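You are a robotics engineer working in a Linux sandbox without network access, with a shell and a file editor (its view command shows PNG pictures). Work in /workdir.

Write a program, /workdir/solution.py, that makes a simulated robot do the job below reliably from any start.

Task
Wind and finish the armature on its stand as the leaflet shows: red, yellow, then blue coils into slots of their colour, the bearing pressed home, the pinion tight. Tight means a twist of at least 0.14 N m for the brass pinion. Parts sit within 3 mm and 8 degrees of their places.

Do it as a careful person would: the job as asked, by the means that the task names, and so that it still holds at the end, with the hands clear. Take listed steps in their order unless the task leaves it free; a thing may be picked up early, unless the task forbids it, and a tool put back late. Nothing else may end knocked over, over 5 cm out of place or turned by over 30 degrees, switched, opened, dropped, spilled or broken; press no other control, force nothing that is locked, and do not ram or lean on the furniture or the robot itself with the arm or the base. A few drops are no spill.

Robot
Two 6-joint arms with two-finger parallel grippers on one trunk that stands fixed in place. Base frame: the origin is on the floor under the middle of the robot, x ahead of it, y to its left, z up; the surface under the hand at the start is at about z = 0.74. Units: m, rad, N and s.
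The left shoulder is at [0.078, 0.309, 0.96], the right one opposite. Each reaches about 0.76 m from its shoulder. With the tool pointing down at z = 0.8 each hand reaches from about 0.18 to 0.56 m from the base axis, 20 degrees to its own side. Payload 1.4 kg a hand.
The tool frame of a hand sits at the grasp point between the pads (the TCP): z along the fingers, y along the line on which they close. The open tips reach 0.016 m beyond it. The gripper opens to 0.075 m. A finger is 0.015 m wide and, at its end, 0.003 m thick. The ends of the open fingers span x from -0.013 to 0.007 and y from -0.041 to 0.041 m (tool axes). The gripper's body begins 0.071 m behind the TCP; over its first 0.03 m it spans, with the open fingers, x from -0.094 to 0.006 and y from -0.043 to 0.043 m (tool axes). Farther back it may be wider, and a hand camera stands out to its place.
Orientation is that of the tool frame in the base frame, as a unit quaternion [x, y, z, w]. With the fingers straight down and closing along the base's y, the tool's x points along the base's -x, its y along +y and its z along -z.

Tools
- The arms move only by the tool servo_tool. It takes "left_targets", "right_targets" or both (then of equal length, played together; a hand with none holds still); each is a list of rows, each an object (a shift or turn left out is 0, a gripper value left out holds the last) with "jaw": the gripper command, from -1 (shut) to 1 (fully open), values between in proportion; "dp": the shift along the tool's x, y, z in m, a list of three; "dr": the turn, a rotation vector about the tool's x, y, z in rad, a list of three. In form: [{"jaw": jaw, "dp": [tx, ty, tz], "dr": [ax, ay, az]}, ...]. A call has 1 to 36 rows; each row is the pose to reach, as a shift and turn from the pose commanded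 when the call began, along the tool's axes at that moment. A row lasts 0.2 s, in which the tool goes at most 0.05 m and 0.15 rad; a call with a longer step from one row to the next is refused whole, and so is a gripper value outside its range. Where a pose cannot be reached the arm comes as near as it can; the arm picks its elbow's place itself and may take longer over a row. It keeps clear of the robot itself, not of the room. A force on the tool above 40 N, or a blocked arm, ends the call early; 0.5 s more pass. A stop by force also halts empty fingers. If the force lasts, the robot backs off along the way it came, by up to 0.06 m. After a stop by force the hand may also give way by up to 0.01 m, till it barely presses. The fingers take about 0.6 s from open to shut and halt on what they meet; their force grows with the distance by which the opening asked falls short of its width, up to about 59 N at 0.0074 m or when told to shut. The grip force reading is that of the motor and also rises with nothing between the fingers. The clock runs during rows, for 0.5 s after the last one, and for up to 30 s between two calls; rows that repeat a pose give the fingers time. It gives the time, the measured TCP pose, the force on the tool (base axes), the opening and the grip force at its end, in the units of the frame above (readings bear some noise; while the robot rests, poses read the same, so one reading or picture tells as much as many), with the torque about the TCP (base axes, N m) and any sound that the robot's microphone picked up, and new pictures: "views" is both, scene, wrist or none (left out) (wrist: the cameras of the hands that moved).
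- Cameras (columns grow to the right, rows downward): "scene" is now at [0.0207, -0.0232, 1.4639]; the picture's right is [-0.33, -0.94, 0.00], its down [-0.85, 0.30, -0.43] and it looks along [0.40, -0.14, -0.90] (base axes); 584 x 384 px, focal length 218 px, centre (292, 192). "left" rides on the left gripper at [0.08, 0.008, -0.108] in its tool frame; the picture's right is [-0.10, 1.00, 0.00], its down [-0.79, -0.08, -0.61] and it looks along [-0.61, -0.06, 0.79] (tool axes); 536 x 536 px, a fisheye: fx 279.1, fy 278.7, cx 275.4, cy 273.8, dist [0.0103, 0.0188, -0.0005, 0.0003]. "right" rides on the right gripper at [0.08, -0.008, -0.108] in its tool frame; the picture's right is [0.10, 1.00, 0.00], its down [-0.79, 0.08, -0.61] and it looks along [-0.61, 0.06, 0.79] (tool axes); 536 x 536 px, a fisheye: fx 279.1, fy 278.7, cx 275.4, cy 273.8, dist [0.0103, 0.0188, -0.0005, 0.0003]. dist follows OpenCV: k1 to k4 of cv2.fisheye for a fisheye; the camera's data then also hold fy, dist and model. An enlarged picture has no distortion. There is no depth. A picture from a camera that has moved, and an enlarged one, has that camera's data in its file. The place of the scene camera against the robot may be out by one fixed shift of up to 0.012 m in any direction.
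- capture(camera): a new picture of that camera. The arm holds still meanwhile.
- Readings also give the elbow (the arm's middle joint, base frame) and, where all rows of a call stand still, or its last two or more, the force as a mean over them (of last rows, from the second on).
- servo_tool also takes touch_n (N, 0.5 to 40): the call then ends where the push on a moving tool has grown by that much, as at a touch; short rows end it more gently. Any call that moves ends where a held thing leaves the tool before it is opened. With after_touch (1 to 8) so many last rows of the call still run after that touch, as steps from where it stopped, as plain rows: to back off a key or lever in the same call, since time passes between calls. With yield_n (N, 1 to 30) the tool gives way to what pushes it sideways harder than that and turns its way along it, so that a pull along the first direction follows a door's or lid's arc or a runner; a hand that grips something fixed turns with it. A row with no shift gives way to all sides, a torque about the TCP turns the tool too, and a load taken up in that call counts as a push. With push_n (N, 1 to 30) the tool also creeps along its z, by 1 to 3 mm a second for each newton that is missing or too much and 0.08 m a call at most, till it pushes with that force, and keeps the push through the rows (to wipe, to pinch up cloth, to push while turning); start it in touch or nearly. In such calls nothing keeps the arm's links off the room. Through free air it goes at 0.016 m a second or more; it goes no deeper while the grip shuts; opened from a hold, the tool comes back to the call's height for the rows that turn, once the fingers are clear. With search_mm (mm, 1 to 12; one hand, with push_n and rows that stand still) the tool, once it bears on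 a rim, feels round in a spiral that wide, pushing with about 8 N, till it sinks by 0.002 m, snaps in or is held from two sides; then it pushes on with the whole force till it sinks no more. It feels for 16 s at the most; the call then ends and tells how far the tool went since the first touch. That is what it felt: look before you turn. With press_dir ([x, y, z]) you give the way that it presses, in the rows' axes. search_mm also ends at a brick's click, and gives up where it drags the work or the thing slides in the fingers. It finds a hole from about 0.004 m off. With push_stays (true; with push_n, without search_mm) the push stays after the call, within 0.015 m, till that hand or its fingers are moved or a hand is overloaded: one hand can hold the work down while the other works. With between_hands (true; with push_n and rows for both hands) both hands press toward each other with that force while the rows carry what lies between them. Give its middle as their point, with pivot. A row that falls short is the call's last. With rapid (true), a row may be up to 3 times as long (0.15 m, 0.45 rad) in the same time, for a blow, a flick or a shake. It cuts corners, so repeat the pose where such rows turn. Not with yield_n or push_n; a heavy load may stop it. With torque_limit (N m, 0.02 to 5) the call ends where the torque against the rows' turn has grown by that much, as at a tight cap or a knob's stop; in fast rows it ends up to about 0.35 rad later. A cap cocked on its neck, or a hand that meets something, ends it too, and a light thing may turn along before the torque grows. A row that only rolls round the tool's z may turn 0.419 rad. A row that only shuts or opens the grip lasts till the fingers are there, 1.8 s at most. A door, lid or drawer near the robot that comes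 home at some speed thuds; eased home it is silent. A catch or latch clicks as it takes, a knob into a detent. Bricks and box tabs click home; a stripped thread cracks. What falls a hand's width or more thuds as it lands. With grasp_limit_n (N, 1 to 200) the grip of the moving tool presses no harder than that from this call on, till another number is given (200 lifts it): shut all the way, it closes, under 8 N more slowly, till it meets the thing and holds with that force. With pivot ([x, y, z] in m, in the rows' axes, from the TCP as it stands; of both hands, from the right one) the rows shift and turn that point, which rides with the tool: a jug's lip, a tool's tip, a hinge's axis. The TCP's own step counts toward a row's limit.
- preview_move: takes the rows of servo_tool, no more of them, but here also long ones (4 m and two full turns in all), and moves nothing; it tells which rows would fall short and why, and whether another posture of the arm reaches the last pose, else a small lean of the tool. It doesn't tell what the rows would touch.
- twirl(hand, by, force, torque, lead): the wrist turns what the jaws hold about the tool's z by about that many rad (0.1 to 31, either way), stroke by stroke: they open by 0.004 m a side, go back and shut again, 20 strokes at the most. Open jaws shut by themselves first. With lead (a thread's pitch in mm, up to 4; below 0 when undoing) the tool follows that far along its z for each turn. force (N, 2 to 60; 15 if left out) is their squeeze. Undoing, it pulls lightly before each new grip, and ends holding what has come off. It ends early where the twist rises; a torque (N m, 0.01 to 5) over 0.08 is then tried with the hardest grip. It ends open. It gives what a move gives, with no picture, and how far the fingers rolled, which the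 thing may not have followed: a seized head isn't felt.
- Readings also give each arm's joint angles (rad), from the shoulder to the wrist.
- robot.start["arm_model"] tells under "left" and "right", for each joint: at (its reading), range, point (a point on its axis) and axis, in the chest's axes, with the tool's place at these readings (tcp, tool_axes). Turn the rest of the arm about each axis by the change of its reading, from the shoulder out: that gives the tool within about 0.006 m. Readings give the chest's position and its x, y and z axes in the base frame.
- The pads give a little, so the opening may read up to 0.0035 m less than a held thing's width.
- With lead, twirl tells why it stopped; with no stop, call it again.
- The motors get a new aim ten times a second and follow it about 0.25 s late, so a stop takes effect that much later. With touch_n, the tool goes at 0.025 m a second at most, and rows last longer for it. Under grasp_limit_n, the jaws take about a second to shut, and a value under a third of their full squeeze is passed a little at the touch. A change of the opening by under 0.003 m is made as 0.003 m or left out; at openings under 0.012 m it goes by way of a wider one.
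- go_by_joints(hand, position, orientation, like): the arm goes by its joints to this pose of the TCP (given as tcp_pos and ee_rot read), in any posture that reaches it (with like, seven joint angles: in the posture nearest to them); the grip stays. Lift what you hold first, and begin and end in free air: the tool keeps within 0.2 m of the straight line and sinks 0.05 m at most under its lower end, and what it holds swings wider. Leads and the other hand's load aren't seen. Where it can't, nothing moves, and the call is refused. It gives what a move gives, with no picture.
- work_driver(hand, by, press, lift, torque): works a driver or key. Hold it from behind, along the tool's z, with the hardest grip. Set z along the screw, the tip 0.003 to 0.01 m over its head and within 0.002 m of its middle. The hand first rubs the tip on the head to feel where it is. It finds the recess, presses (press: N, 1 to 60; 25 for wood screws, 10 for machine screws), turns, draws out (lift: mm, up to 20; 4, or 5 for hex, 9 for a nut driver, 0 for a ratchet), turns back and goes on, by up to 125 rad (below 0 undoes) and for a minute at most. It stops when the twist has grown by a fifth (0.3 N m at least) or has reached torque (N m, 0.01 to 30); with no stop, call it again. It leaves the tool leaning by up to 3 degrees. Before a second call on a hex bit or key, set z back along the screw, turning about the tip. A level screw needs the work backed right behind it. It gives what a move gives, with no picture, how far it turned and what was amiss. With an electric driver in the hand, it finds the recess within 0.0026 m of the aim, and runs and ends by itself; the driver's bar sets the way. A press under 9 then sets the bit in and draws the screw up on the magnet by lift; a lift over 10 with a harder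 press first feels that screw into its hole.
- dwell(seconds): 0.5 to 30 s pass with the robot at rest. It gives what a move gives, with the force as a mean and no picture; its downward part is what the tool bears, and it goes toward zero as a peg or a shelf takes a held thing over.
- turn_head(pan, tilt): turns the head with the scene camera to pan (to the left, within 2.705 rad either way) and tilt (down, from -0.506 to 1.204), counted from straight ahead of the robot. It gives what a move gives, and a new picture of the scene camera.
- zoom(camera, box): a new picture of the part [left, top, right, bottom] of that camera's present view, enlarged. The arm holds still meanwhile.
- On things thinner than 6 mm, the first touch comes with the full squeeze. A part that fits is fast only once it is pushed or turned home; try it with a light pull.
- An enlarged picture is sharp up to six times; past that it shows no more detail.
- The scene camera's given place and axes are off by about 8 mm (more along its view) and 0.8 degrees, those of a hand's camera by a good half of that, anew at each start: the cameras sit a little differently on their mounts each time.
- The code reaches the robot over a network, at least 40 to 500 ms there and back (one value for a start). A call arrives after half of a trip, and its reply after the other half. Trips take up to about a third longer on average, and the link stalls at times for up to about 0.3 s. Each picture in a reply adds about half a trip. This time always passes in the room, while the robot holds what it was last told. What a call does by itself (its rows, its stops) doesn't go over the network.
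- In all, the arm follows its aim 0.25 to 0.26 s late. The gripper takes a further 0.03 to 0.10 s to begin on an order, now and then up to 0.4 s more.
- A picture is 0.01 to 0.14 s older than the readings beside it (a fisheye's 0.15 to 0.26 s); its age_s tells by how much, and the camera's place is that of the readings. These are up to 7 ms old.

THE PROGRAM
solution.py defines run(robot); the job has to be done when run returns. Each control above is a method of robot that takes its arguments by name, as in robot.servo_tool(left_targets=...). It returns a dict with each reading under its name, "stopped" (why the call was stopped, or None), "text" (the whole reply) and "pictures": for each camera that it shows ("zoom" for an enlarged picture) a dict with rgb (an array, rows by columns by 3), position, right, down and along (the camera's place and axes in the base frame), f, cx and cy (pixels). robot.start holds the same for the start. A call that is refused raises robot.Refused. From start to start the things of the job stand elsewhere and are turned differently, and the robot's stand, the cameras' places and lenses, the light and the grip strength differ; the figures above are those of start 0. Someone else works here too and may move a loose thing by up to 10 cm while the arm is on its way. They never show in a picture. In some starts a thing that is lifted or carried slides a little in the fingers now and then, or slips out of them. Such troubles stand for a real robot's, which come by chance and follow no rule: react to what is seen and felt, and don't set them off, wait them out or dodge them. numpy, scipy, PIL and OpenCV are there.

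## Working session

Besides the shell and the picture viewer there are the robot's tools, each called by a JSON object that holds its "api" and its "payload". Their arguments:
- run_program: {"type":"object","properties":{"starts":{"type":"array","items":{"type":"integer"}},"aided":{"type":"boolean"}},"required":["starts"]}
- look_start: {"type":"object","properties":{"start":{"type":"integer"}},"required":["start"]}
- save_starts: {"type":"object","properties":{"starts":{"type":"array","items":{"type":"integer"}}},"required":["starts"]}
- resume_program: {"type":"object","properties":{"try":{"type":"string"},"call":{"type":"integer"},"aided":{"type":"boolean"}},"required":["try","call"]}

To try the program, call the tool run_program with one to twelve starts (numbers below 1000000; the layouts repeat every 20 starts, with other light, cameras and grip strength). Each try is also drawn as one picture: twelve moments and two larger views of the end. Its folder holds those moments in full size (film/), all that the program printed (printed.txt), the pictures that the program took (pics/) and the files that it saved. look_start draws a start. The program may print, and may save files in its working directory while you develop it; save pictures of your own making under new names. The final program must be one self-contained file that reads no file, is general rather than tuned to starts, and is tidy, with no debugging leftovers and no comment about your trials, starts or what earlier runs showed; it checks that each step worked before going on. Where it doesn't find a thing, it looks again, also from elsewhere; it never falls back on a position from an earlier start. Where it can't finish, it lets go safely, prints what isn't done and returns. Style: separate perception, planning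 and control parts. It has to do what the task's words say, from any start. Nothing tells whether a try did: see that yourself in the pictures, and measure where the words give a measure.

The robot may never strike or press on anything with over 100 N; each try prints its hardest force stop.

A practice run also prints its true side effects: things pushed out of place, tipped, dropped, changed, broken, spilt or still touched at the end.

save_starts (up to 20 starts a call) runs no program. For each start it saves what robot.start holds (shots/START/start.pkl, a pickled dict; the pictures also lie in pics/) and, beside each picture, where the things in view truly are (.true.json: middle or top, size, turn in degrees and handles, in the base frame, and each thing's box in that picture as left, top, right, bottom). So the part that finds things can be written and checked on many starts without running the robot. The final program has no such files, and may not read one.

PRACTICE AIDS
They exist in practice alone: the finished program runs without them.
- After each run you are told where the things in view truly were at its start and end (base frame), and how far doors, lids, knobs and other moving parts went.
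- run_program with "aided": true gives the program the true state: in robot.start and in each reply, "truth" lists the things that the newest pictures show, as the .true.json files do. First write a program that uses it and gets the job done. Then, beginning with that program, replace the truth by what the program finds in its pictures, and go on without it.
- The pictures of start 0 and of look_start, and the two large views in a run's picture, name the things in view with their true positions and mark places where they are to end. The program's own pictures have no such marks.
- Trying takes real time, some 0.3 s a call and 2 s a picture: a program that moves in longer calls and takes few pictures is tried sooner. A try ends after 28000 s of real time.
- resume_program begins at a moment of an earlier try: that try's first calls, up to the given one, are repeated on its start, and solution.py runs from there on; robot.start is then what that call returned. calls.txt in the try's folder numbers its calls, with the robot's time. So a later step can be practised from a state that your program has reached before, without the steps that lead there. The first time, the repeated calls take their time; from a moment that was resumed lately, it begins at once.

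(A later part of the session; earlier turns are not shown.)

```bash
cd /workdir; python3 - <<'E'
import json,glob,pickle
import numpy as np
for s in range(20):
    T={}
    for c in ['scene','right','left']:
        d=json.load(open(f'shots/{s}/pics/000_{c}.true.json'))
        for t in d['things']:
            T[(t['name'],tuple(t['centre']))]=t
    p=pickle.load(open(f'shots/{s}/start.pkl','rb'))
    print(s, p['left_tcp_pos'],p['right_tcp_pos'],p['head pan, tilt'],p['chest position'], p['pictures']['scene']['f'], p['pictures']['right']['f'])
    for k,t in sorted(T.items()):
        print('    ',t['name'],t['centre'],t['size'],t['yaw'],t['tilt'])
E
```

```text
0 [0.2759, 0.4402, 0.9685] [0.2929, -0.1605, 1.0193] [-0.335, 1.129] [0.0, 0.0, 0.9599] 217.5 279.1
     ball bearing [0.405, -0.44, 0.744] [0.021, 0.021, 0.008] -118.0 0
     binding band [0.587, -0.376, 0.746] [0.059, 0.059, 0.012] -82.0 0
     blue sleeved coil [0.495, 0.206, 0.776] [0.051, 0.009, 0.061] 0.0 2
     blue sleeved coil [0.495, 0.248, 0.776] [0.051, 0.009, 0.061] 0.0 2
     brass pinion [0.394, -0.352, 0.749] [0.025, 0.025, 0.017] -117.0 0
     cooling fan [0.365, -0.255, 0.745] [0.052, 0.052, 0.01] -73.0 0
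     red sleeved coil [0.495, 0.038, 0.768] [0.051, 0.009, 0.045] 0.0 2
     red sleeved coil [0.495, 0.08, 0.768] [0.051, 0.009, 0.045] 0.0 2
     shaft collar [0.541, -0.127, 0.744] [0.02, 0.02, 0.008] -74.0 0
     unwound core [0.53, -0.26, 0.828] [0.06, 0.06, 0.161] -70.0 0
     yellow sleeved coil [0.495, 0.122, 0.772] [0.051, 0.009, 0.053] 0.0 2
     yellow sleeved coil [0.495, 0.164, 0.772] [0.051, 0.009, 0.053] 0.0 2
1 [0.3097, 0.1189, 0.9925] [0.3428, -0.1946, 0.9705] [-0.161, 0.981] [-0.0001, 0.0001, 0.96] 294.3 279.1
     ball bearing [0.455, -0.438, 0.744] [0.021, 0.021, 0.008] -68.0 0
     binding band [0.519, -0.423, 0.746] [0.059, 0.059, 0.012] -88.0 0
     blue sleeved coil [0.495, 0.206, 0.776] [0.051, 0.009, 0.061] 0.0 2
     blue sleeved coil [0.495, 0.248, 0.776] [0.051, 0.009, 0.061] 0.0 2
     brass pinion [0.386, -0.361, 0.749] [0.025, 0.025, 0.017] -103.0 0
     cooling fan [0.434, -0.284, 0.745] [0.052, 0.052, 0.01] -73.0 0
     leaflet [0.711, -0.161, 0.873] [0.42, 0.193, 0.265] -90.0 0
     red sleeved coil [0.495, 0.038, 0.768] [0.051, 0.009, 0.045] 0.0 2
     red sleeved coil [0.495, 0.08, 0.768] [0.051, 0.009, 0.045] 0.0 2
     shaft collar [0.339, -0.116, 0.744] [0.02, 0.02, 0.008] -93.0 0
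     unwound core [0.53, -0.26, 0.828] [0.06, 0.06, 0.161] -70.0 0
     yellow sleeved coil [0.495, 0.122, 0.772] [0.051, 0.009, 0.053] 0.0 2
     yellow sleeved coil [0.495, 0.164, 0.772] [0.051, 0.009, 0.053] 0.0 2
2 [0.2748, 0.4399, 0.9684] [0.2833, -0.1756, 0.997] [-0.122, 1.002] [-0.0001, 0.0002, 0.96] 299.4 279.1
     ball bearing [0.368, -0.32, 0.744] [0.021, 0.021, 0.008] -78.0 0
     binding band [0.468, -0.395, 0.746] [0.059, 0.059, 0.012] -109.0 0
     blue sleeved coil [0.495, 0.206, 0.776] [0.051, 0.009, 0.061] 0.0 2
     blue sleeved coil [0.495, 0.248, 0.776] [0.051, 0.009, 0.061] 0.0 2
     brass pinion [0.559, -0.455, 0.749] [0.025, 0.025, 0.017] -74.0 0
     cooling fan [0.339, -0.215, 0.745] [0.052, 0.052, 0.01] -113.0 0
     red sleeved coil [0.495, 0.038, 0.768] [0.051, 0.009, 0.045] 0.0 2
     red sleeved coil [0.495, 0.08, 0.768] [0.051, 0.009, 0.045] 0.0 2
     shaft collar [0.317, -0.109, 0.744] [0.02, 0.02, 0.008] -81.0 0
     unwound core [0.53, -0.26, 0.828] [0.06, 0.06, 0.161] -70.0 0
     yellow sleeved coil [0.495, 0.122, 0.772] [0.051, 0.009, 0.053] 0.0 2
     yellow sleeved coil [0.495, 0.164, 0.772] [0.051, 0.009, 0.053] 0.0 2
3 [0.3131, 0.1263, 0.9692] [0.3441, -0.1972, 0.9702] [-0.15, 0.99] [0.0001, 0.0, 0.9599] 238.5 279.1
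     ball bearing [0.364, -0.346, 0.744] [0.021, 0.021, 0.008] -111.0 0
     binding band [0.549, -0.379, 0.746] [0.059, 0.059, 0.012] -127.0 0
     blue sleeved coil [0.495, 0.206, 0.776] [0.051, 0.009, 0.061] 0.0 2
     blue sleeved coil [0.495, 0.248, 0.776] [0.051, 0.009, 0.061] 0.0 2
     brass pinion [0.625, -0.439, 0.749] [0.025, 0.025, 0.017] -65.0 0
     cooling fan [0.375, -0.262, 0.745] [0.052, 0.052, 0.01] -71.0 0
     red sleeved coil [0.495, 0.038, 0.768] [0.051, 0.009, 0.045] 0.0 2
     red sleeved coil [0.495, 0.08, 0.768] [0.051, 0.009, 0.045] 0.0 2
     shaft collar [0.322, -0.123, 0.744] [0.02, 0.02, 0.008] -88.0 0
     unwound core [0.53, -0.26, 0.828] [0.06, 0.06, 0.161] -70.0 0
     yellow sleeved coil [0.495, 0.122, 0.772] [0.051, 0.009, 0.053] 0.0 2
     yellow sleeved coil [0.495, 0.164, 0.772] [0.051, 0.009, 0.053] 0.0 2
4 [0.2793, 0.4339, 0.9678] [0.2934, -0.1576, 1.0273] [-0.44, 0.876] [-0.0, -0.0001, 0.96] 242.7 279.1
     ball bearing [0.393, -0.427, 0.744] [0.021, 0.021, 0.008] -59.0 0
     binding band [0.541, -0.409, 0.746] [0.059, 0.059, 0.012] -100.0 0
     blue sleeved coil [0.495, 0.206, 0.776] [0.051, 0.009, 0.061] 0.0 2
     blue sleeved coil [0.495, 0.248, 0.776] [0.051, 0.009, 0.061] 0.0 2
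     brass pinion [0.404, -0.488, 0.749] [0.025, 0.025, 0.017] -106.0 0
     cooling fan [0.43, -0.308, 0.745] [0.052, 0.052, 0.01] -55.0 0
     red sleeved coil [0.495, 0.038, 0.768] [0.051, 0.009, 0.045] 0.0 2
     red sleeved coil [0.495, 0.08, 0.768] [0.051, 0.009, 0.045] 0.0 2
     shaft collar [0.538, -0.157, 0.744] [0.02, 0.02, 0.008] -71.0 0
     unwound core [0.53, -0.26, 0.828] [0.06, 0.06, 0.161] -70.0 0
     yellow sleeved coil [0.495, 0.122, 0.772] [0.051, 0.009, 0.053] 0.0 2
     yellow sleeved coil [0.495, 0.164, 0.772] [0.051, 0.009, 0.053] 0.0 2
5 [0.2779, 0.4333, 0.9679] [0.2446, -0.4889, 0.9673] [-0.361, 0.881] [0.0001, 0.0, 0.96] 246.1 279.1
     ball bearing [0.494, -0.441, 0.744] [0.021, 0.021, 0.008] -101.0 0
     binding band [0.515, -0.349, 0.746] [0.059, 0.059, 0.012] -82.0 0
     blue sleeved coil [0.495, 0.206, 0.776] [0.051, 0.009, 0.061] 0.0 2
     blue sleeved coil [0.495, 0.248, 0.776] [0.051, 0.009, 0.061] 0.0 2
     brass pinion [0.637, -0.397, 0.749] [0.025, 0.025, 0.017] -63.0 0
     cooling fan [0.346, -0.284, 0.745] [0.052, 0.052, 0.01] -125.0 0
     red sleeved coil [0.495, 0.038, 0.768] [0.051, 0.009, 0.045] 0.0 2
     red sleeved coil [0.495, 0.08, 0.768] [0.051, 0.009, 0.045] 0.0 2
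     shaft collar [0.564, -0.095, 0.744] [0.02, 0.02, 0.008] -79.0 0
     unwound core [0.53, -0.26, 0.828] [0.06, 0.06, 0.161] -70.0 0
     yellow sleeved coil [0.495, 0.122, 0.772] [0.051, 0.009, 0.053] 0.0 2
     yellow sleeved coil [0.495, 0.164, 0.772] [0.051, 0.009, 0.053] 0.0 2
6 [0.2786, 0.4372, 1.0028] [0.3479, -0.1969, 0.9701] [-0.035, 0.984] [-0.0001, 0.0, 0.96] 292.2 279.1
     ball bearing [0.487, -0.417, 0.744] [0.021, 0.021, 0.008] -91.0 0
     binding band [0.599, -0.396, 0.746] [0.059, 0.059, 0.012] -108.0 0
     blue sleeved coil [0.495, 0.206, 0.776] [0.051, 0.009, 0.061] 0.0 2
     blue sleeved coil [0.495, 0.248, 0.776] [0.051, 0.009, 0.061] 0.0 2
     brass pinion [0.427, -0.394, 0.749] [0.025, 0.025, 0.017] -96.0 0
     cooling fan [0.422, -0.284, 0.745] [0.052, 0.052, 0.01] -93.0 0
     leaflet [0.767, -0.096, 0.873] [0.42, 0.193, 0.265] -77.0 0
     red sleeved coil [0.495, 0.038, 0.768] [0.051, 0.009, 0.045] 0.0 2
     red sleeved coil [0.495, 0.08, 0.768] [0.051, 0.009, 0.045] 0.0 2
     shaft collar [0.41, -0.208, 0.744] [0.02, 0.02, 0.008] -62.0 0
     unwound core [0.53, -0.26, 0.828] [0.06, 0.06, 0.161] -70.0 0
     yellow sleeved coil [0.495, 0.122, 0.772] [0.051, 0.009, 0.053] 0.0 2
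     yellow sleeved coil [0.495, 0.164, 0.772] [0.051, 0.009, 0.053] 0.0 2
7 [0.2801, 0.4305, 0.9685] [0.2923, -0.1602, 1.0101] [-0.417, 1.133] [-0.0, 0.0, 0.9599] 231.5 279.1
     ball bearing [0.353, -0.274, 0.744] [0.021, 0.021, 0.008] -58.0 0
     binding band [0.532, -0.362, 0.746] [0.059, 0.059, 0.012] -102.0 0
     blue sleeved coil [0.495, 0.206, 0.776] [0.051, 0.009, 0.061] 0.0 2
     blue sleeved coil [0.495, 0.248, 0.776] [0.051, 0.009, 0.061] 0.0 2
     brass pinion [0.543, -0.446, 0.749] [0.025, 0.025, 0.017] -125.0 0
     cooling fan [0.407, -0.361, 0.745] [0.052, 0.052, 0.01] -97.0 0
     red sleeved coil [0.495, 0.038, 0.768] [0.051, 0.009, 0.045] 0.0 2
     red sleeved coil [0.495, 0.08, 0.768] [0.051, 0.009, 0.045] 0.0 2
     shaft collar [0.539, -0.086, 0.744] [0.02, 0.02, 0.008] -115.0 0
     unwound core [0.53, -0.26, 0.828] [0.06, 0.06, 0.161] -70.0 0
     yellow sleeved coil [0.495, 0.122, 0.772] [0.051, 0.009, 0.053] 0.0 2
     yellow sleeved coil [0.495, 0.164, 0.772] [0.051, 0.009, 0.053] 0.0 2
8 [0.2855, 0.4326, 0.9974] [0.2383, -0.4926, 0.9674] [-0.319, 0.805] [-0.0001, 0.0001, 0.96] 239.1 279.1
     ball bearing [0.399, -0.395, 0.744] [0.021, 0.021, 0.008] -106.0 0
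     binding band [0.553, -0.417, 0.746] [0.059, 0.059, 0.012] -102.0 0
     blue sleeved coil [0.495, 0.206, 0.776] [0.051, 0.009, 0.061] 0.0 2
     blue sleeved coil [0.495, 0.248, 0.776] [0.051, 0.009, 0.061] 0.0 2
     brass pinion [0.39, -0.478, 0.749] [0.025, 0.025, 0.017] -79.0 0
     cooling fan [0.466, -0.359, 0.745] [0.052, 0.052, 0.01] -99.0 0
     red sleeved coil [0.495, 0.038, 0.768] [0.051, 0.009, 0.045] 0.0 2
     red sleeved coil [0.495, 0.08, 0.768] [0.051, 0.009, 0.045] 0.0 2
     shaft collar [0.425, -0.26, 0.744] [0.02, 0.02, 0.008] -102.0 0
     unwound core [0.53, -0.26, 0.828] [0.06, 0.06, 0.161] -70.0 0
     yellow sleeved coil [0.495, 0.122, 0.772] [0.051, 0.009, 0.053] 0.0 2
     yellow sleeved coil [0.495, 0.164, 0.772] [0.051, 0.009, 0.053] 0.0 2
9 [0.2741, 0.4416, 0.9907] [0.3423, -0.1981, 0.9701] [-0.054, 1.018] [0.0001, 0.0, 0.9599] 230.5 279.1
     ball bearing [0.363, -0.336, 0.744] [0.021, 0.021, 0.008] -124.0 0
     binding band [0.503, -0.37, 0.746] [0.059, 0.059, 0.012] -67.0 0
     blue sleeved coil [0.495, 0.206, 0.776] [0.051, 0.009, 0.061] 0.0 2
     blue sleeved coil [0.495, 0.248, 0.776] [0.051, 0.009, 0.061] 0.0 2
     brass pinion [0.432, -0.417, 0.749] [0.025, 0.025, 0.017] -91.0 0
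     cooling fan [0.369, -0.202, 0.745] [0.052, 0.052, 0.01] -83.0 0
     leaflet [0.729, -0.167, 0.873] [0.42, 0.193, 0.265] -92.0 0
     red sleeved coil [0.495, 0.038, 0.768] [0.051, 0.009, 0.045] 0.0 2
     red sleeved coil [0.495, 0.08, 0.768] [0.051, 0.009, 0.045] 0.0 2
     shaft collar [0.326, -0.098, 0.744] [0.02, 0.02, 0.008] -69.0 0
     unwound core [0.53, -0.26, 0.828] [0.06, 0.06, 0.161] -70.0 0
     yellow sleeved coil [0.495, 0.122, 0.772] [0.051, 0.009, 0.053] 0.0 2
     yellow sleeved coil [0.495, 0.164, 0.772] [0.051, 0.009, 0.053] 0.0 2
10 [0.3222, 0.0918, 0.9716] [0.3618, -0.2228, 0.9708] [-0.073, 0.929] [0.0001, -0.0002, 0.9601] 226.9 279.1
     ball bearing [0.451, -0.388, 0.744] [0.021, 0.021, 0.008] -116.0 0
     binding band [0.58, -0.379, 0.746] [0.059, 0.059, 0.012] -107.0 0
     blue sleeved coil [0.495, 0.206, 0.776] [0.051, 0.009, 0.061] 0.0 2
     blue sleeved coil [0.495, 0.248, 0.776] [0.051, 0.009, 0.061] 0.0 2
     brass pinion [0.459, -0.444, 0.749] [0.025, 0.025, 0.017] -66.0 0
     cooling fan [0.345, -0.312, 0.745] [0.052, 0.052, 0.01] -93.0 0
     leaflet [0.766, -0.164, 0.873] [0.42, 0.193, 0.265] -90.0 0
     red sleeved coil [0.495, 0.038, 0.768] [0.051, 0.009, 0.045] 0.0 2
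     red sleeved coil [0.495, 0.08, 0.768] [0.051, 0.009, 0.045] 0.0 2
     shaft collar [0.339, -0.178, 0.744] [0.02, 0.02, 0.008] -84.0 0
     unwound core [0.53, -0.26, 0.828] [0.06, 0.06, 0.161] -70.0 0
     yellow sleeved coil [0.495, 0.122, 0.772] [0.051, 0.009, 0.053] 0.0 2
     yellow sleeved coil [0.495, 0.164, 0.772] [0.051, 0.009, 0.053] 0.0 2
11 [0.2803, 0.4339, 0.9673] [0.2949, -0.1552, 0.97] [-0.12, 0.972] [-0.0001, 0.0001, 0.9601] 248.1 279.1
     ball bearing [0.368, -0.421, 0.744] [0.021, 0.021, 0.008] -119.0 0
     binding band [0.574, -0.359, 0.746] [0.059, 0.059, 0.012] -66.0 0
     blue sleeved coil [0.495, 0.206, 0.776] [0.051, 0.009, 0.061] 0.0 2
     blue sleeved coil [0.495, 0.248, 0.776] [0.051, 0.009, 0.061] 0.0 2
     brass pinion [0.549, -0.46, 0.749] [0.025, 0.025, 0.017] -84.0 0
     cooling fan [0.381, -0.338, 0.745] [0.052, 0.052, 0.01] -123.0 0
     red sleeved coil [0.495, 0.038, 0.768] [0.051, 0.009, 0.045] 0.0 2
     red sleeved coil [0.495, 0.08, 0.768] [0.051, 0.009, 0.045] 0.0 2
     shaft collar [0.449, -0.243, 0.744] [0.02, 0.02, 0.008] -119.0 0
     unwound core [0.53, -0.26, 0.828] [0.06, 0.06, 0.161] -70.0 0
     yellow sleeved coil [0.495, 0.122, 0.772] [0.051, 0.009, 0.053] 0.0 2
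     yellow sleeved coil [0.495, 0.164, 0.772] [0.051, 0.009, 0.053] 0.0 2
12 [0.2767, 0.4447, 1.0131] [0.2896, -0.1642, 1.0275] [-0.272, 1.077] [-0.0001, -0.0, 0.9598] 296.1 279.1
     ball bearing [0.447, -0.406, 0.744] [0.021, 0.021, 0.008] -114.0 0
     binding band [0.516, -0.43, 0.746] [0.059, 0.059, 0.012] -85.0 0
     blue sleeved coil [0.495, 0.206, 0.776] [0.051, 0.009, 0.061] 0.0 2
     blue sleeved coil [0.495, 0.248, 0.776] [0.051, 0.009, 0.061] 0.0 2
     brass pinion [0.597, -0.431, 0.749] [0.025, 0.025, 0.017] -122.0 0
     cooling fan [0.374, -0.207, 0.745] [0.052, 0.052, 0.01] -99.0 0
     red sleeved coil [0.495, 0.038, 0.768] [0.051, 0.009, 0.045] 0.0 2
     red sleeved coil [0.495, 0.08, 0.768] [0.051, 0.009, 0.045] 0.0 2
     shaft collar [0.553, -0.149, 0.744] [0.02, 0.02, 0.008] -63.0 0
     unwound core [0.53, -0.26, 0.828] [0.06, 0.06, 0.161] -70.0 0
     yellow sleeved coil [0.495, 0.122, 0.772] [0.051, 0.009, 0.053] 0.0 2
     yellow sleeved coil [0.495, 0.164, 0.772] [0.051, 0.009, 0.053] 0.0 2
13 [0.2765, 0.4399, 0.9681] [0.3044, -0.1353, 1.0011] [-0.047, 1.018] [-0.0, -0.0, 0.96] 239.6 279.1
     ball bearing [0.342, -0.33, 0.744] [0.021, 0.021, 0.008] -109.0 0
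     binding band [0.427, -0.281, 0.746] [0.059, 0.059, 0.012] -76.0 0
     blue sleeved coil [0.495, 0.206, 0.776] [0.051, 0.009, 0.061] 0.0 2
     blue sleeved coil [0.495, 0.248, 0.776] [0.051, 0.009, 0.061] 0.0 2
     brass pinion [0.524, -0.485, 0.749] [0.025, 0.025, 0.017] -59.0 0
     cooling fan [0.344, -0.271, 0.745] [0.052, 0.052, 0.01] -98.0 0
     red sleeved coil [0.495, 0.038, 0.768] [0.051, 0.009, 0.045] 0.0 2
     red sleeved coil [0.495, 0.08, 0.768] [0.051, 0.009, 0.045] 0.0 2
     shaft collar [0.566, -0.095, 0.744] [0.02, 0.02, 0.008] -121.0 0
     unwound core [0.53, -0.26, 0.828] [0.06, 0.06, 0.161] -70.0 0
     yellow sleeved coil [0.495, 0.122, 0.772] [0.051, 0.009, 0.053] 0.0 2
     yellow sleeved coil [0.495, 0.164, 0.772] [0.051, 0.009, 0.053] 0.0 2
14 [0.2803, 0.4367, 0.9716] [0.3478, -0.1925, 0.9702] [-0.073, 1.004] [0.0001, -0.0001, 0.9601] 267.3 279.1
     ball bearing [0.483, -0.426, 0.744] [0.021, 0.021, 0.008] -80.0 0
     binding band [0.593, -0.359, 0.746] [0.059, 0.059, 0.012] -102.0 0
     blue sleeved coil [0.495, 0.206, 0.776] [0.051, 0.009, 0.061] 0.0 2
     blue sleeved coil [0.495, 0.248, 0.776] [0.051, 0.009, 0.061] 0.0 2
     brass pinion [0.409, -0.406, 0.749] [0.025, 0.025, 0.017] -129.0 0
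     cooling fan [0.436, -0.306, 0.745] [0.052, 0.052, 0.01] -73.0 0
     red sleeved coil [0.495, 0.038, 0.768] [0.051, 0.009, 0.045] 0.0 2
     red sleeved coil [0.495, 0.08, 0.768] [0.051, 0.009, 0.045] 0.0 2
     shaft collar [0.363, -0.149, 0.744] [0.02, 0.02, 0.008] -115.0 0
     unwound core [0.53, -0.26, 0.828] [0.06, 0.06, 0.161] -70.0 0
     yellow sleeved coil [0.495, 0.122, 0.772] [0.051, 0.009, 0.053] 0.0 2
     yellow sleeved coil [0.495, 0.164, 0.772] [0.051, 0.009, 0.053] 0.0 2
15 [0.279, 0.4309, 0.9661] [0.2891, -0.1658, 0.9938] [-0.019, 0.888] [-0.0001, 0.0001, 0.96] 220.7 279.1
     ball bearing [0.339, -0.413, 0.744] [0.021, 0.021, 0.008] -106.0 0
     binding band [0.548, -0.35, 0.746] [0.059, 0.059, 0.012] -78.0 0
     blue sleeved coil [0.495, 0.206, 0.776] [0.051, 0.009, 0.061] 0.0 2
     blue sleeved coil [0.495, 0.248, 0.776] [0.051, 0.009, 0.061] 0.0 2
     brass pinion [0.518, -0.46, 0.749] [0.025, 0.025, 0.017] -73.0 0
     cooling fan [0.457, -0.36, 0.745] [0.052, 0.052, 0.01] -130.0 0
     red sleeved coil [0.495, 0.038, 0.768] [0.051, 0.009, 0.045] 0.0 2
     red sleeved coil [0.495, 0.08, 0.768] [0.051, 0.009, 0.045] 0.0 2
     shaft collar [0.565, -0.102, 0.744] [0.02, 0.02, 0.008] -111.0 0
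     unwound core [0.53, -0.26, 0.828] [0.06, 0.06, 0.161] -70.0 0
     yellow sleeved coil [0.495, 0.122, 0.772] [0.051, 0.009, 0.053] 0.0 2
     yellow sleeved coil [0.495, 0.164, 0.772] [0.051, 0.009, 0.053] 0.0 2
16 [0.3167, 0.1018, 0.9705] [0.3004, -0.1441, 0.9699] [-0.197, 0.993] [-0.0001, -0.0001, 0.9601] 264.9 279.1
     ball bearing [0.378, -0.274, 0.744] [0.021, 0.021, 0.008] -100.0 0
     binding band [0.466, -0.391, 0.746] [0.059, 0.059, 0.012] -114.0 0
     blue sleeved coil [0.495, 0.206, 0.776] [0.051, 0.009, 0.061] 0.0 2
     blue sleeved coil [0.495, 0.248, 0.776] [0.051, 0.009, 0.061] 0.0 2
     brass pinion [0.388, -0.401, 0.749] [0.025, 0.025, 0.017] -57.0 0
     cooling fan [0.453, -0.28, 0.745] [0.052, 0.052, 0.01] -94.0 0
     red sleeved coil [0.495, 0.038, 0.768] [0.051, 0.009, 0.045] 0.0 2
     red sleeved coil [0.495, 0.08, 0.768] [0.051, 0.009, 0.045] 0.0 2
     shaft collar [0.304, -0.099, 0.744] [0.02, 0.02, 0.008] -90.0 0
     unwound core [0.53, -0.26, 0.828] [0.06, 0.06, 0.161] -70.0 0
     yellow sleeved coil [0.495, 0.122, 0.772] [0.051, 0.009, 0.053] 0.0 2
     yellow sleeved coil [0.495, 0.164, 0.772] [0.051, 0.009, 0.053] 0.0 2
17 [0.2776, 0.4426, 1.0154] [0.2983, -0.1471, 1.0154] [-0.18, 0.949] [-0.0001, -0.0, 0.9599] 264.2 279.1
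     ball bearing [0.415, -0.388, 0.744] [0.021, 0.021, 0.008] -79.0 0
     binding band [0.529, -0.399, 0.746] [0.059, 0.059, 0.012] -119.0 0
     blue sleeved coil [0.495, 0.206, 0.776] [0.051, 0.009, 0.061] 0.0 2
     blue sleeved coil [0.495, 0.248, 0.776] [0.051, 0.009, 0.061] 0.0 2
     brass pinion [0.403, -0.492, 0.749] [0.025, 0.025, 0.017] -62.0 0
     cooling fan [0.344, -0.252, 0.745] [0.052, 0.052, 0.01] -70.0 0
     red sleeved coil [0.495, 0.038, 0.768] [0.051, 0.009, 0.045] 0.0 2
     red sleeved coil [0.495, 0.08, 0.768] [0.051, 0.009, 0.045] 0.0 2
     shaft collar [0.368, -0.095, 0.744] [0.02, 0.02, 0.008] -111.0 0
     unwound core [0.53, -0.26, 0.828] [0.06, 0.06, 0.161] -70.0 0
     yellow sleeved coil [0.495, 0.122, 0.772] [0.051, 0.009, 0.053] 0.0 2
     yellow sleeved coil [0.495, 0.164, 0.772] [0.051, 0.009, 0.053] 0.0 2
18 [0.2729, 0.4427, 0.9666] [0.297, -0.1499, 1.0283] [-0.131, 0.983] [0.0, 0.0001, 0.9601] 301.3 279.1
     ball bearing [0.453, -0.413, 0.744] [0.021, 0.021, 0.008] -63.0 0
     binding band [0.633, -0.351, 0.746] [0.059, 0.059, 0.012] -89.0 0
     blue sleeved coil [0.495, 0.206, 0.776] [0.051, 0.009, 0.061] 0.0 2
     blue sleeved coil [0.495, 0.248, 0.776] [0.051, 0.009, 0.061] 0.0 2
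     brass pinion [0.392, -0.392, 0.749] [0.025, 0.025, 0.017] -55.0 0
     cooling fan [0.367, -0.227, 0.745] [0.052, 0.052, 0.01] -98.0 0
     red sleeved coil [0.495, 0.038, 0.768] [0.051, 0.009, 0.045] 0.0 2
     red sleeved coil [0.495, 0.08, 0.768] [0.051, 0.009, 0.045] 0.0 2
     shaft collar [0.564, -0.178, 0.744] [0.02, 0.02, 0.008] -97.0 0
     unwound core [0.53, -0.26, 0.828] [0.06, 0.06, 0.161] -70.0 0
     yellow sleeved coil [0.495, 0.122, 0.772] [0.051, 0.009, 0.053] 0.0 2
     yellow sleeved coil [0.495, 0.164, 0.772] [0.051, 0.009, 0.053] 0.0 2
19 [0.2771, 0.433, 0.9656] [0.3265, -0.2235, 1.0012] [-0.126, 0.974] [0.0001, 0.0001, 0.96] 289.3 279.1
     ball bearing [0.423, -0.401, 0.744] [0.021, 0.021, 0.008] -59.0 0
     binding band [0.489, -0.416, 0.746] [0.059, 0.059, 0.012] -91.0 0
     blue sleeved coil [0.495, 0.206, 0.776] [0.051, 0.009, 0.061] 0.0 2
     blue sleeved coil [0.495, 0.248, 0.776] [0.051, 0.009, 0.061] 0.0 2
     brass pinion [0.626, -0.37, 0.749] [0.025, 0.025, 0.017] -78.0 0
     cooling fan [0.39, -0.322, 0.745] [0.052, 0.052, 0.01] -115.0 0
     leaflet [0.707, -0.051, 0.873] [0.42, 0.193, 0.265] -93.0 0
     red sleeved coil [0.495, 0.038, 0.768] [0.051, 0.009, 0.045] 0.0 2
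     red sleeved coil [0.495, 0.08, 0.768] [0.051, 0.009, 0.045] 0.0 2
     shaft collar [0.562, -0.104, 0.744] [0.02, 0.02, 0.008] -55.0 0
     unwound core [0.53, -0.26, 0.828] [0.06, 0.06, 0.161] -70.0 0
     yellow sleeved coil [0.495, 0.122, 0.772] [0.051, 0.009, 0.053] 0.0 2
     yellow sleeved coil [0.495, 0.164, 0.772] [0.051, 0.009, 0.053] 0.0 2
```

```bash
cd /workdir; cat > solution.py <<'E'
import numpy as np
from PIL import Image
def run(robot):
    s=robot.start
    # move the right arm aside
    r=robot.go_by_joints(hand='right',position=[0.22,-0.52,1.02],orientation=[0,1,0,0])
    print(r['text'])
    r=robot.turn_head(pan=-0.2,tilt=0.8)
    print(r['text'])
    p=r['pictures']['scene']
    def proj(P):
        d=np.array(P)-p['position']
        return p['cx']+p['f']*d@p['right']/(d@p['along']),p['cy']+p['f']*d@p['down']/(d@p['along'])
    u,v=proj([0.711,-0.161,0.873])
    r=robot.zoom(camera='scene',box=[int(u-75),int(v-65),int(u+75),int(v+65)])
    print(r['text']); print({k:(x.shape if k=='rgb' else x) for k,x in r['pictures']['zoom'].items()})
    for du in (-40,0,40):
        for dv in (-28,5,35):
            r=robot.zoom(camera='scene',box=[int(u+du-30),int(v+dv-22),int(u+du+30),int(v+dv+22)])
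    for P in ([0.42,-0.08,0.76],[0.53,-0.26,0.83],[0.495,0.08,0.77],[0.495,0.2,0.77]):
        u,v=proj(P)
        r=robot.zoom(camera='scene',box=[int(u-36),int(v-30),int(u+36),int(v+30)])
E
```

```text
(no output)
```

{"api": "run_program", "payload": {"starts": [0]}}

```text
start 0: the program ran to its end; ended at 14 s after 16 calls; force stops 0; side effects: none; picture: runs/003_start0/film.png
truly, at the start (base frame, m): unwound core middle [0.53, -0.26, 0.828], turned -70.0 degrees; red sleeved coil middle [0.495, 0.038, 0.768], turned 0.0 degrees; red sleeved coil middle [0.495, 0.08, 0.768], turned 0.0 degrees; yellow sleeved coil middle [0.495, 0.122, 0.772], turned 0.0 degrees; yellow sleeved coil middle [0.495, 0.164, 0.772], turned 0.0 degrees; blue sleeved coil middle [0.495, 0.206, 0.776], turned 0.0 degrees; blue sleeved coil middle [0.495, 0.248, 0.776], turned 0.0 degrees; binding band middle [0.587, -0.376, 0.746], turned -82.0 degrees; shaft collar middle [0.541, -0.127, 0.744], turned -74.0 degrees; cooling fan middle [0.365, -0.255, 0.745], turned -73.0 degrees; ball bearing middle [0.405, -0.44, 0.744], turned -118.0 degrees; brass pinion middle [0.394, -0.352, 0.749], turned -117.0 degrees
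truly, at the end (base frame, m): unwound core middle [0.53, -0.26, 0.828], turned -70.0 degrees; red sleeved coil middle [0.495, 0.038, 0.768], turned 0.0 degrees; red sleeved coil middle [0.495, 0.08, 0.768], turned 0.0 degrees; yellow sleeved coil middle [0.495, 0.122, 0.772], turned 0.0 degrees; yellow sleeved coil middle [0.495, 0.164, 0.772], turned 0.0 degrees; blue sleeved coil middle [0.495, 0.206, 0.776], turned 0.0 degrees; blue sleeved coil middle [0.495, 0.248, 0.776], turned 0.0 degrees; binding band middle [0.587, -0.376, 0.746], turned -82.0 degrees; shaft collar middle [0.541, -0.127, 0.744], turned -74.0 degrees; cooling fan middle [0.365, -0.255, 0.745], turned -73.0 degrees; ball bearing middle [0.405, -0.44, 0.744], turned -118.0 degrees; brass pinion middle [0.394, -0.352, 0.749], turned -117.0 degrees
clock: 1.8
left_tcp_pos: [0.2762, 0.44, 0.9685]
left_ee_rot: [-0.005, 1.0, -0.001, -0.015]
left_force: [1.3, -1.1, 0.3]
left_torque: [0.02, -0.02, -0.01]
left_width: 0.075
left_finger_force: 0.1
left_joint angles: [-0.489, 0.115, 0.0, 1.754, 1.299, 1.583, -0.478]
left_elbow: [0.1042, 0.3241, 1.2221]
right_tcp_pos: [0.225, -0.5241, 1.0167]
right_ee_rot: [0.023, 1.0, -0.002, -0.002]
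right_force: [5.9, -4.5, 2.8]
right_torque: [-0.09, -0.02, -0.05]
right_width: 0.075
right_finger_force: 0.1
right_joint angles: [-0.822, 0.145, 0.0, 1.525, 1.473, 1.576, -0.777]
right_elbow: [0.1001, -0.343, 1.221]
chest position: [0.0, 0.0, 0.9599]
chest axes: [[1.0, -0.0001, 0.0], [0.0001, 1.0, 0.0], [0.0, 0.0, 1.0]]
head pan, tilt: [-0.335, 1.129]
clock: 3.5
left_tcp_pos: [0.2761, 0.4401, 0.9685]
left_ee_rot: [-0.005, 1.0, -0.001, -0.015]
left_force: [0.2, -0.4, -0.1]
left_torque: [0.0, -0.05, -0.01]
left_width: 0.075
left_finger_force: 0.1
left_joint angles: [-0.489, 0.115, 0.0, 1.754, 1.299, 1.583, -0.478]
left_elbow: [0.1042, 0.3241, 1.2221]
right_tcp_pos: [0.224, -0.5256, 1.0162]
right_ee_rot: [0.008, 1.0, -0.001, -0.003]
right_force: [4.9, -3.8, 2.9]
right_torque: [-0.06, -0.02, -0.07]
right_width: 0.075
right_finger_force: 0.1
right_joint angles: [-0.824, 0.145, 0.0, 1.527, 1.473, 1.576, -0.81]
right_elbow: [0.0991, -0.3429, 1.221]
chest position: [0.0, 0.0, 0.9599]
chest axes: [[1.0, 0.0, 0.0], [0.0, 1.0, 0.0], [0.0, 0.0, 1.0]]
head pan, tilt: [-0.199, 0.799]
2.95 times; it has an f, cx and cy of its own
{'position': array([ 0.0484, -0.0191,  1.4917]), 'right': array([-0.1983, -0.9801,  0.    ]), 'down': array([-0.7029,  0.1422, -0.6969]), 'along': array([ 0.6831, -0.1382, -0.7171]), 'f': 642.5, 'cx': 289.0, 'cy': 233.4, 'age_s': 0.034, 'rgb': (384, 584, 3)}
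```

```bash
cd /workdir; ls runs/003_start0 runs/003_start0/*; cat runs/003_start0/calls.txt
```

```text
runs/003_start0/calls.txt
runs/003_start0/film.png
runs/003_start0/printed.txt
runs/003_start0/solution.py

runs/003_start0:
calls.txt
film
film.png
pics
printed.txt
solution.py

runs/003_start0/film:
00_0s.png
01_0s.png
02_4s.png
03_4s.png
04_4s.png
05_9s.png
06_9s.png
07_14s.png
08_14s.png
09_14s.png
10_14s.png
11_14s.png

runs/003_start0/pics:
000_left.json
000_left.png
000_right.json
000_right.png
000_scene.json
000_scene.png
002_scene.json
002_scene.png
003_zoom.json
003_zoom.png
004_zoom.json
004_zoom.png
005_zoom.json
005_zoom.png
006_zoom.json
006_zoom.png
007_zoom.json
007_zoom.png
008_zoom.json
008_zoom.png
009_zoom.json
009_zoom.png
011_zoom.json
011_zoom.png
012_zoom.json
012_zoom.png
013_zoom.json
013_zoom.png
014_zoom.json
014_zoom.png
015_zoom.json
015_zoom.png
016_zoom.json
016_zoom.png
017_zoom.json
017_zoom.png
1 1.8 s go_by_joints
2 3.5 s turn_head
3 4.2 s zoom
4 4.9 s zoom
5 5.5 s zoom
6 6.4 s zoom
7 7.1 s zoom
8 7.7 s zoom
9 8.5 s zoom
10 9.3 s zoom
11 10.0 s zoom
12 10.7 s zoom
13 11.5 s zoom
14 12.2 s zoom
15 13.0 s zoom
16 13.7 s zoom
```

View /workdir/runs/003_start0/film.png

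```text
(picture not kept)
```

```bash
cd /workdir; mkdir -p view; cat > mont.py <<'E'
import sys
from PIL import Image, ImageDraw
def mont(files,out,cols=3,scale=1.0):
    ims=[Image.open(f).convert('RGB') for f in files]
    ims=[i.resize((int(i.width*scale),int(i.height*scale)),Image.LANCZOS) for i in ims]
    w=max(i.width for i in ims);h=max(i.height for i in ims)
    rows=(len(ims)+cols-1)//cols
    M=Image.new('RGB',(w*cols,h*rows))
    for k,i in enumerate(ims):
        M.paste(i,(k%cols*w,k//cols*h)); ImageDraw.Draw(M).text((k%cols*w+2,k//cols*h+2),files[k].split('/')[-1],fill=(255,255,0))
    M.save(out)
if __name__=='__main__':
    mont(sys.argv[4:],sys.argv[1],int(sys.argv[2]),float(sys.argv[3]))
E
P=runs/003_start0/pics; python3 mont.py view/a.png 1 2.2 $P/003_zoom.png; python3 mont.py view/b.png 2 1.2 $P/014_zoom.png $P/015_zoom.png $P/016_zoom.png $P/017_zoom.png
```

```text
(no output)
```

View /workdir/view/a.png

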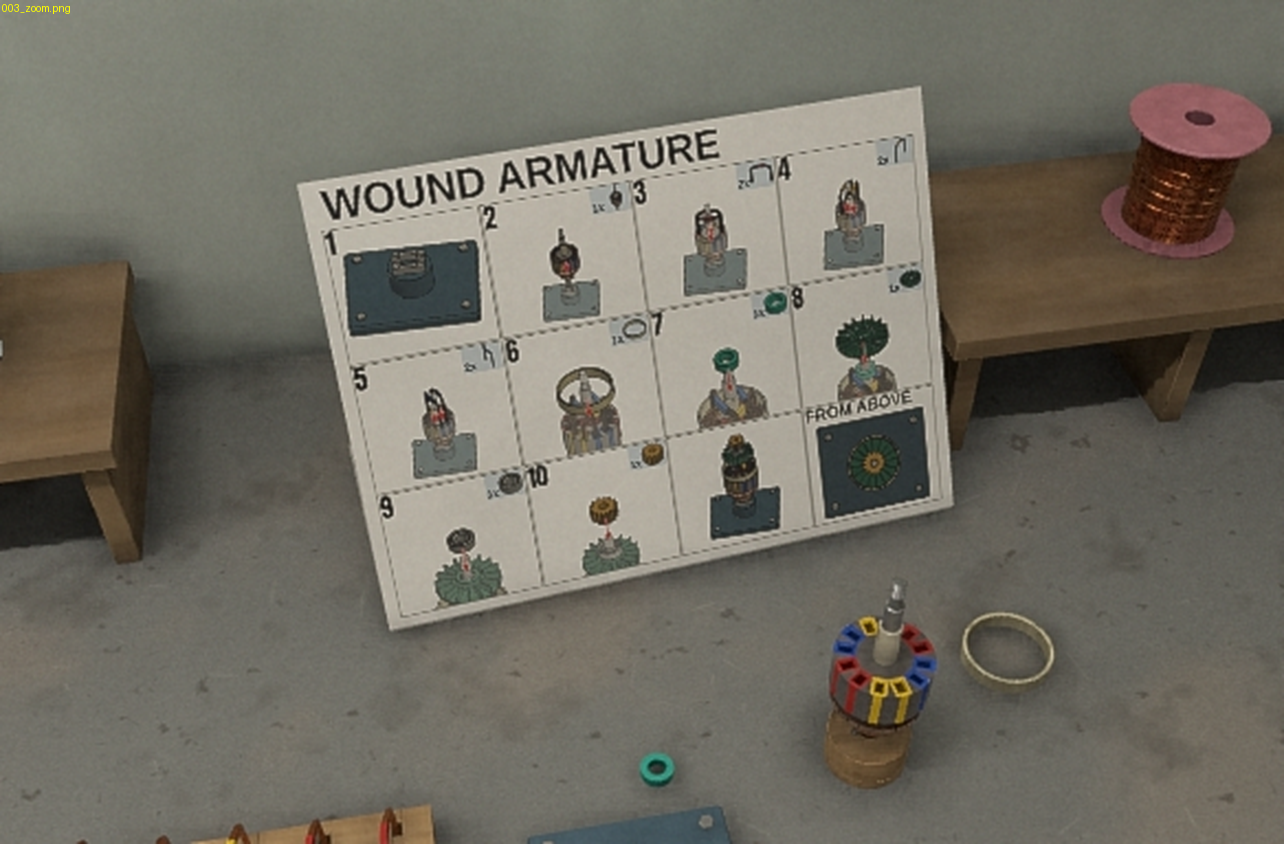

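View /workdir/view/b.png

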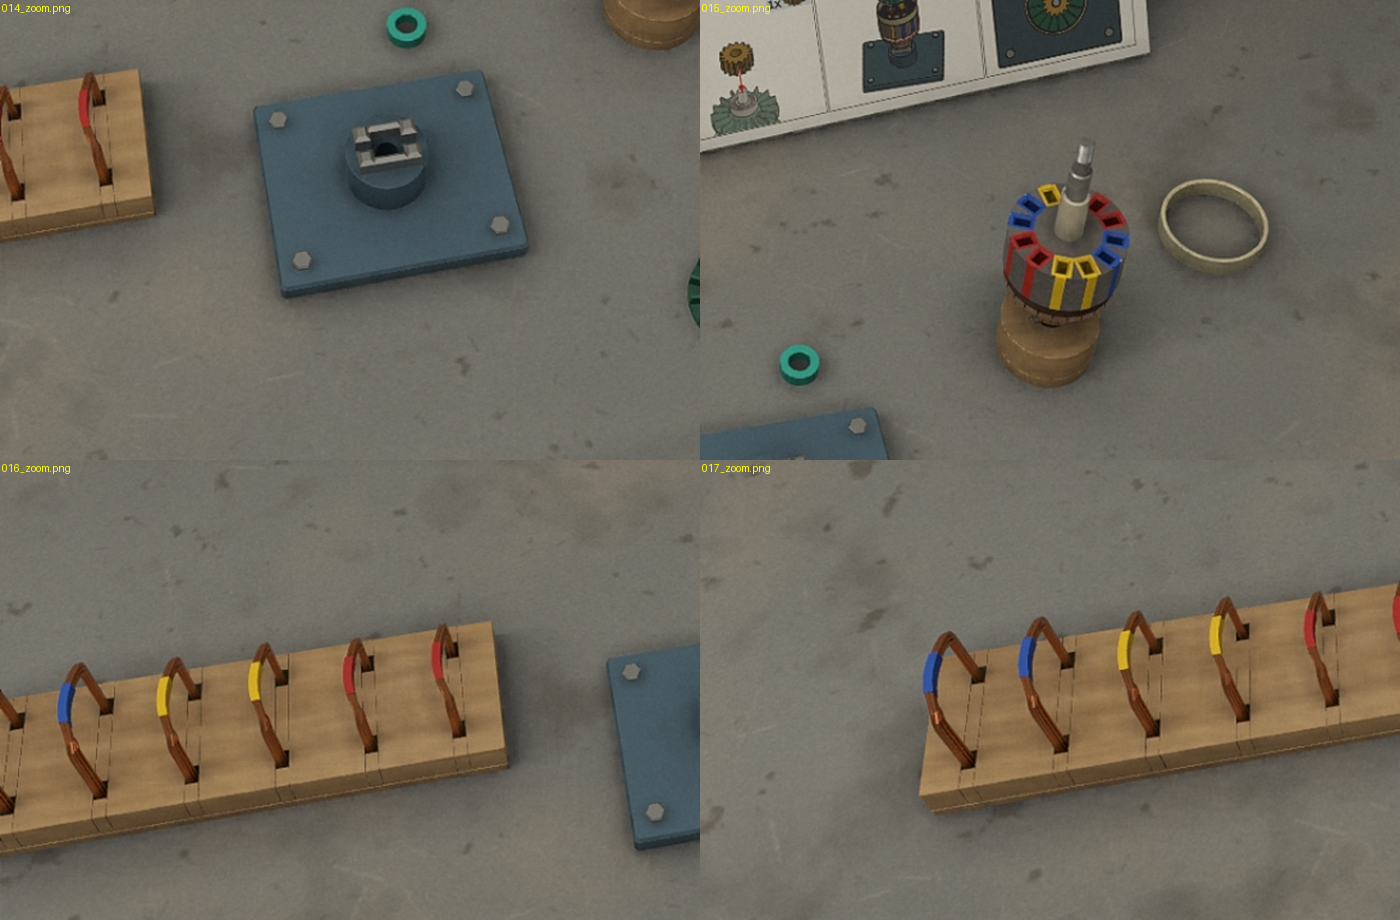

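```bash
cd /workdir; P=runs/003_start0/pics; python3 mont.py view/a.png 3 0.9 $P/004_zoom.png $P/007_zoom.png $P/011_zoom.png $P/005_zoom.png $P/008_zoom.png $P/012_zoom.png $P/006_zoom.png $P/009_zoom.png $P/013_zoom.png; cat $P/004_zoom.json
```

```text
{"position": [0.0484, -0.0191, 1.4917], "right": [-0.1983, -0.9801, 0.0], "down": [-0.7029, 0.1422, -0.6969], "along": [0.6831, -0.1382, -0.7171], "f": 1898.2, "cx": 632.4, "cy": 558.5, "age_s": 0.034}
```

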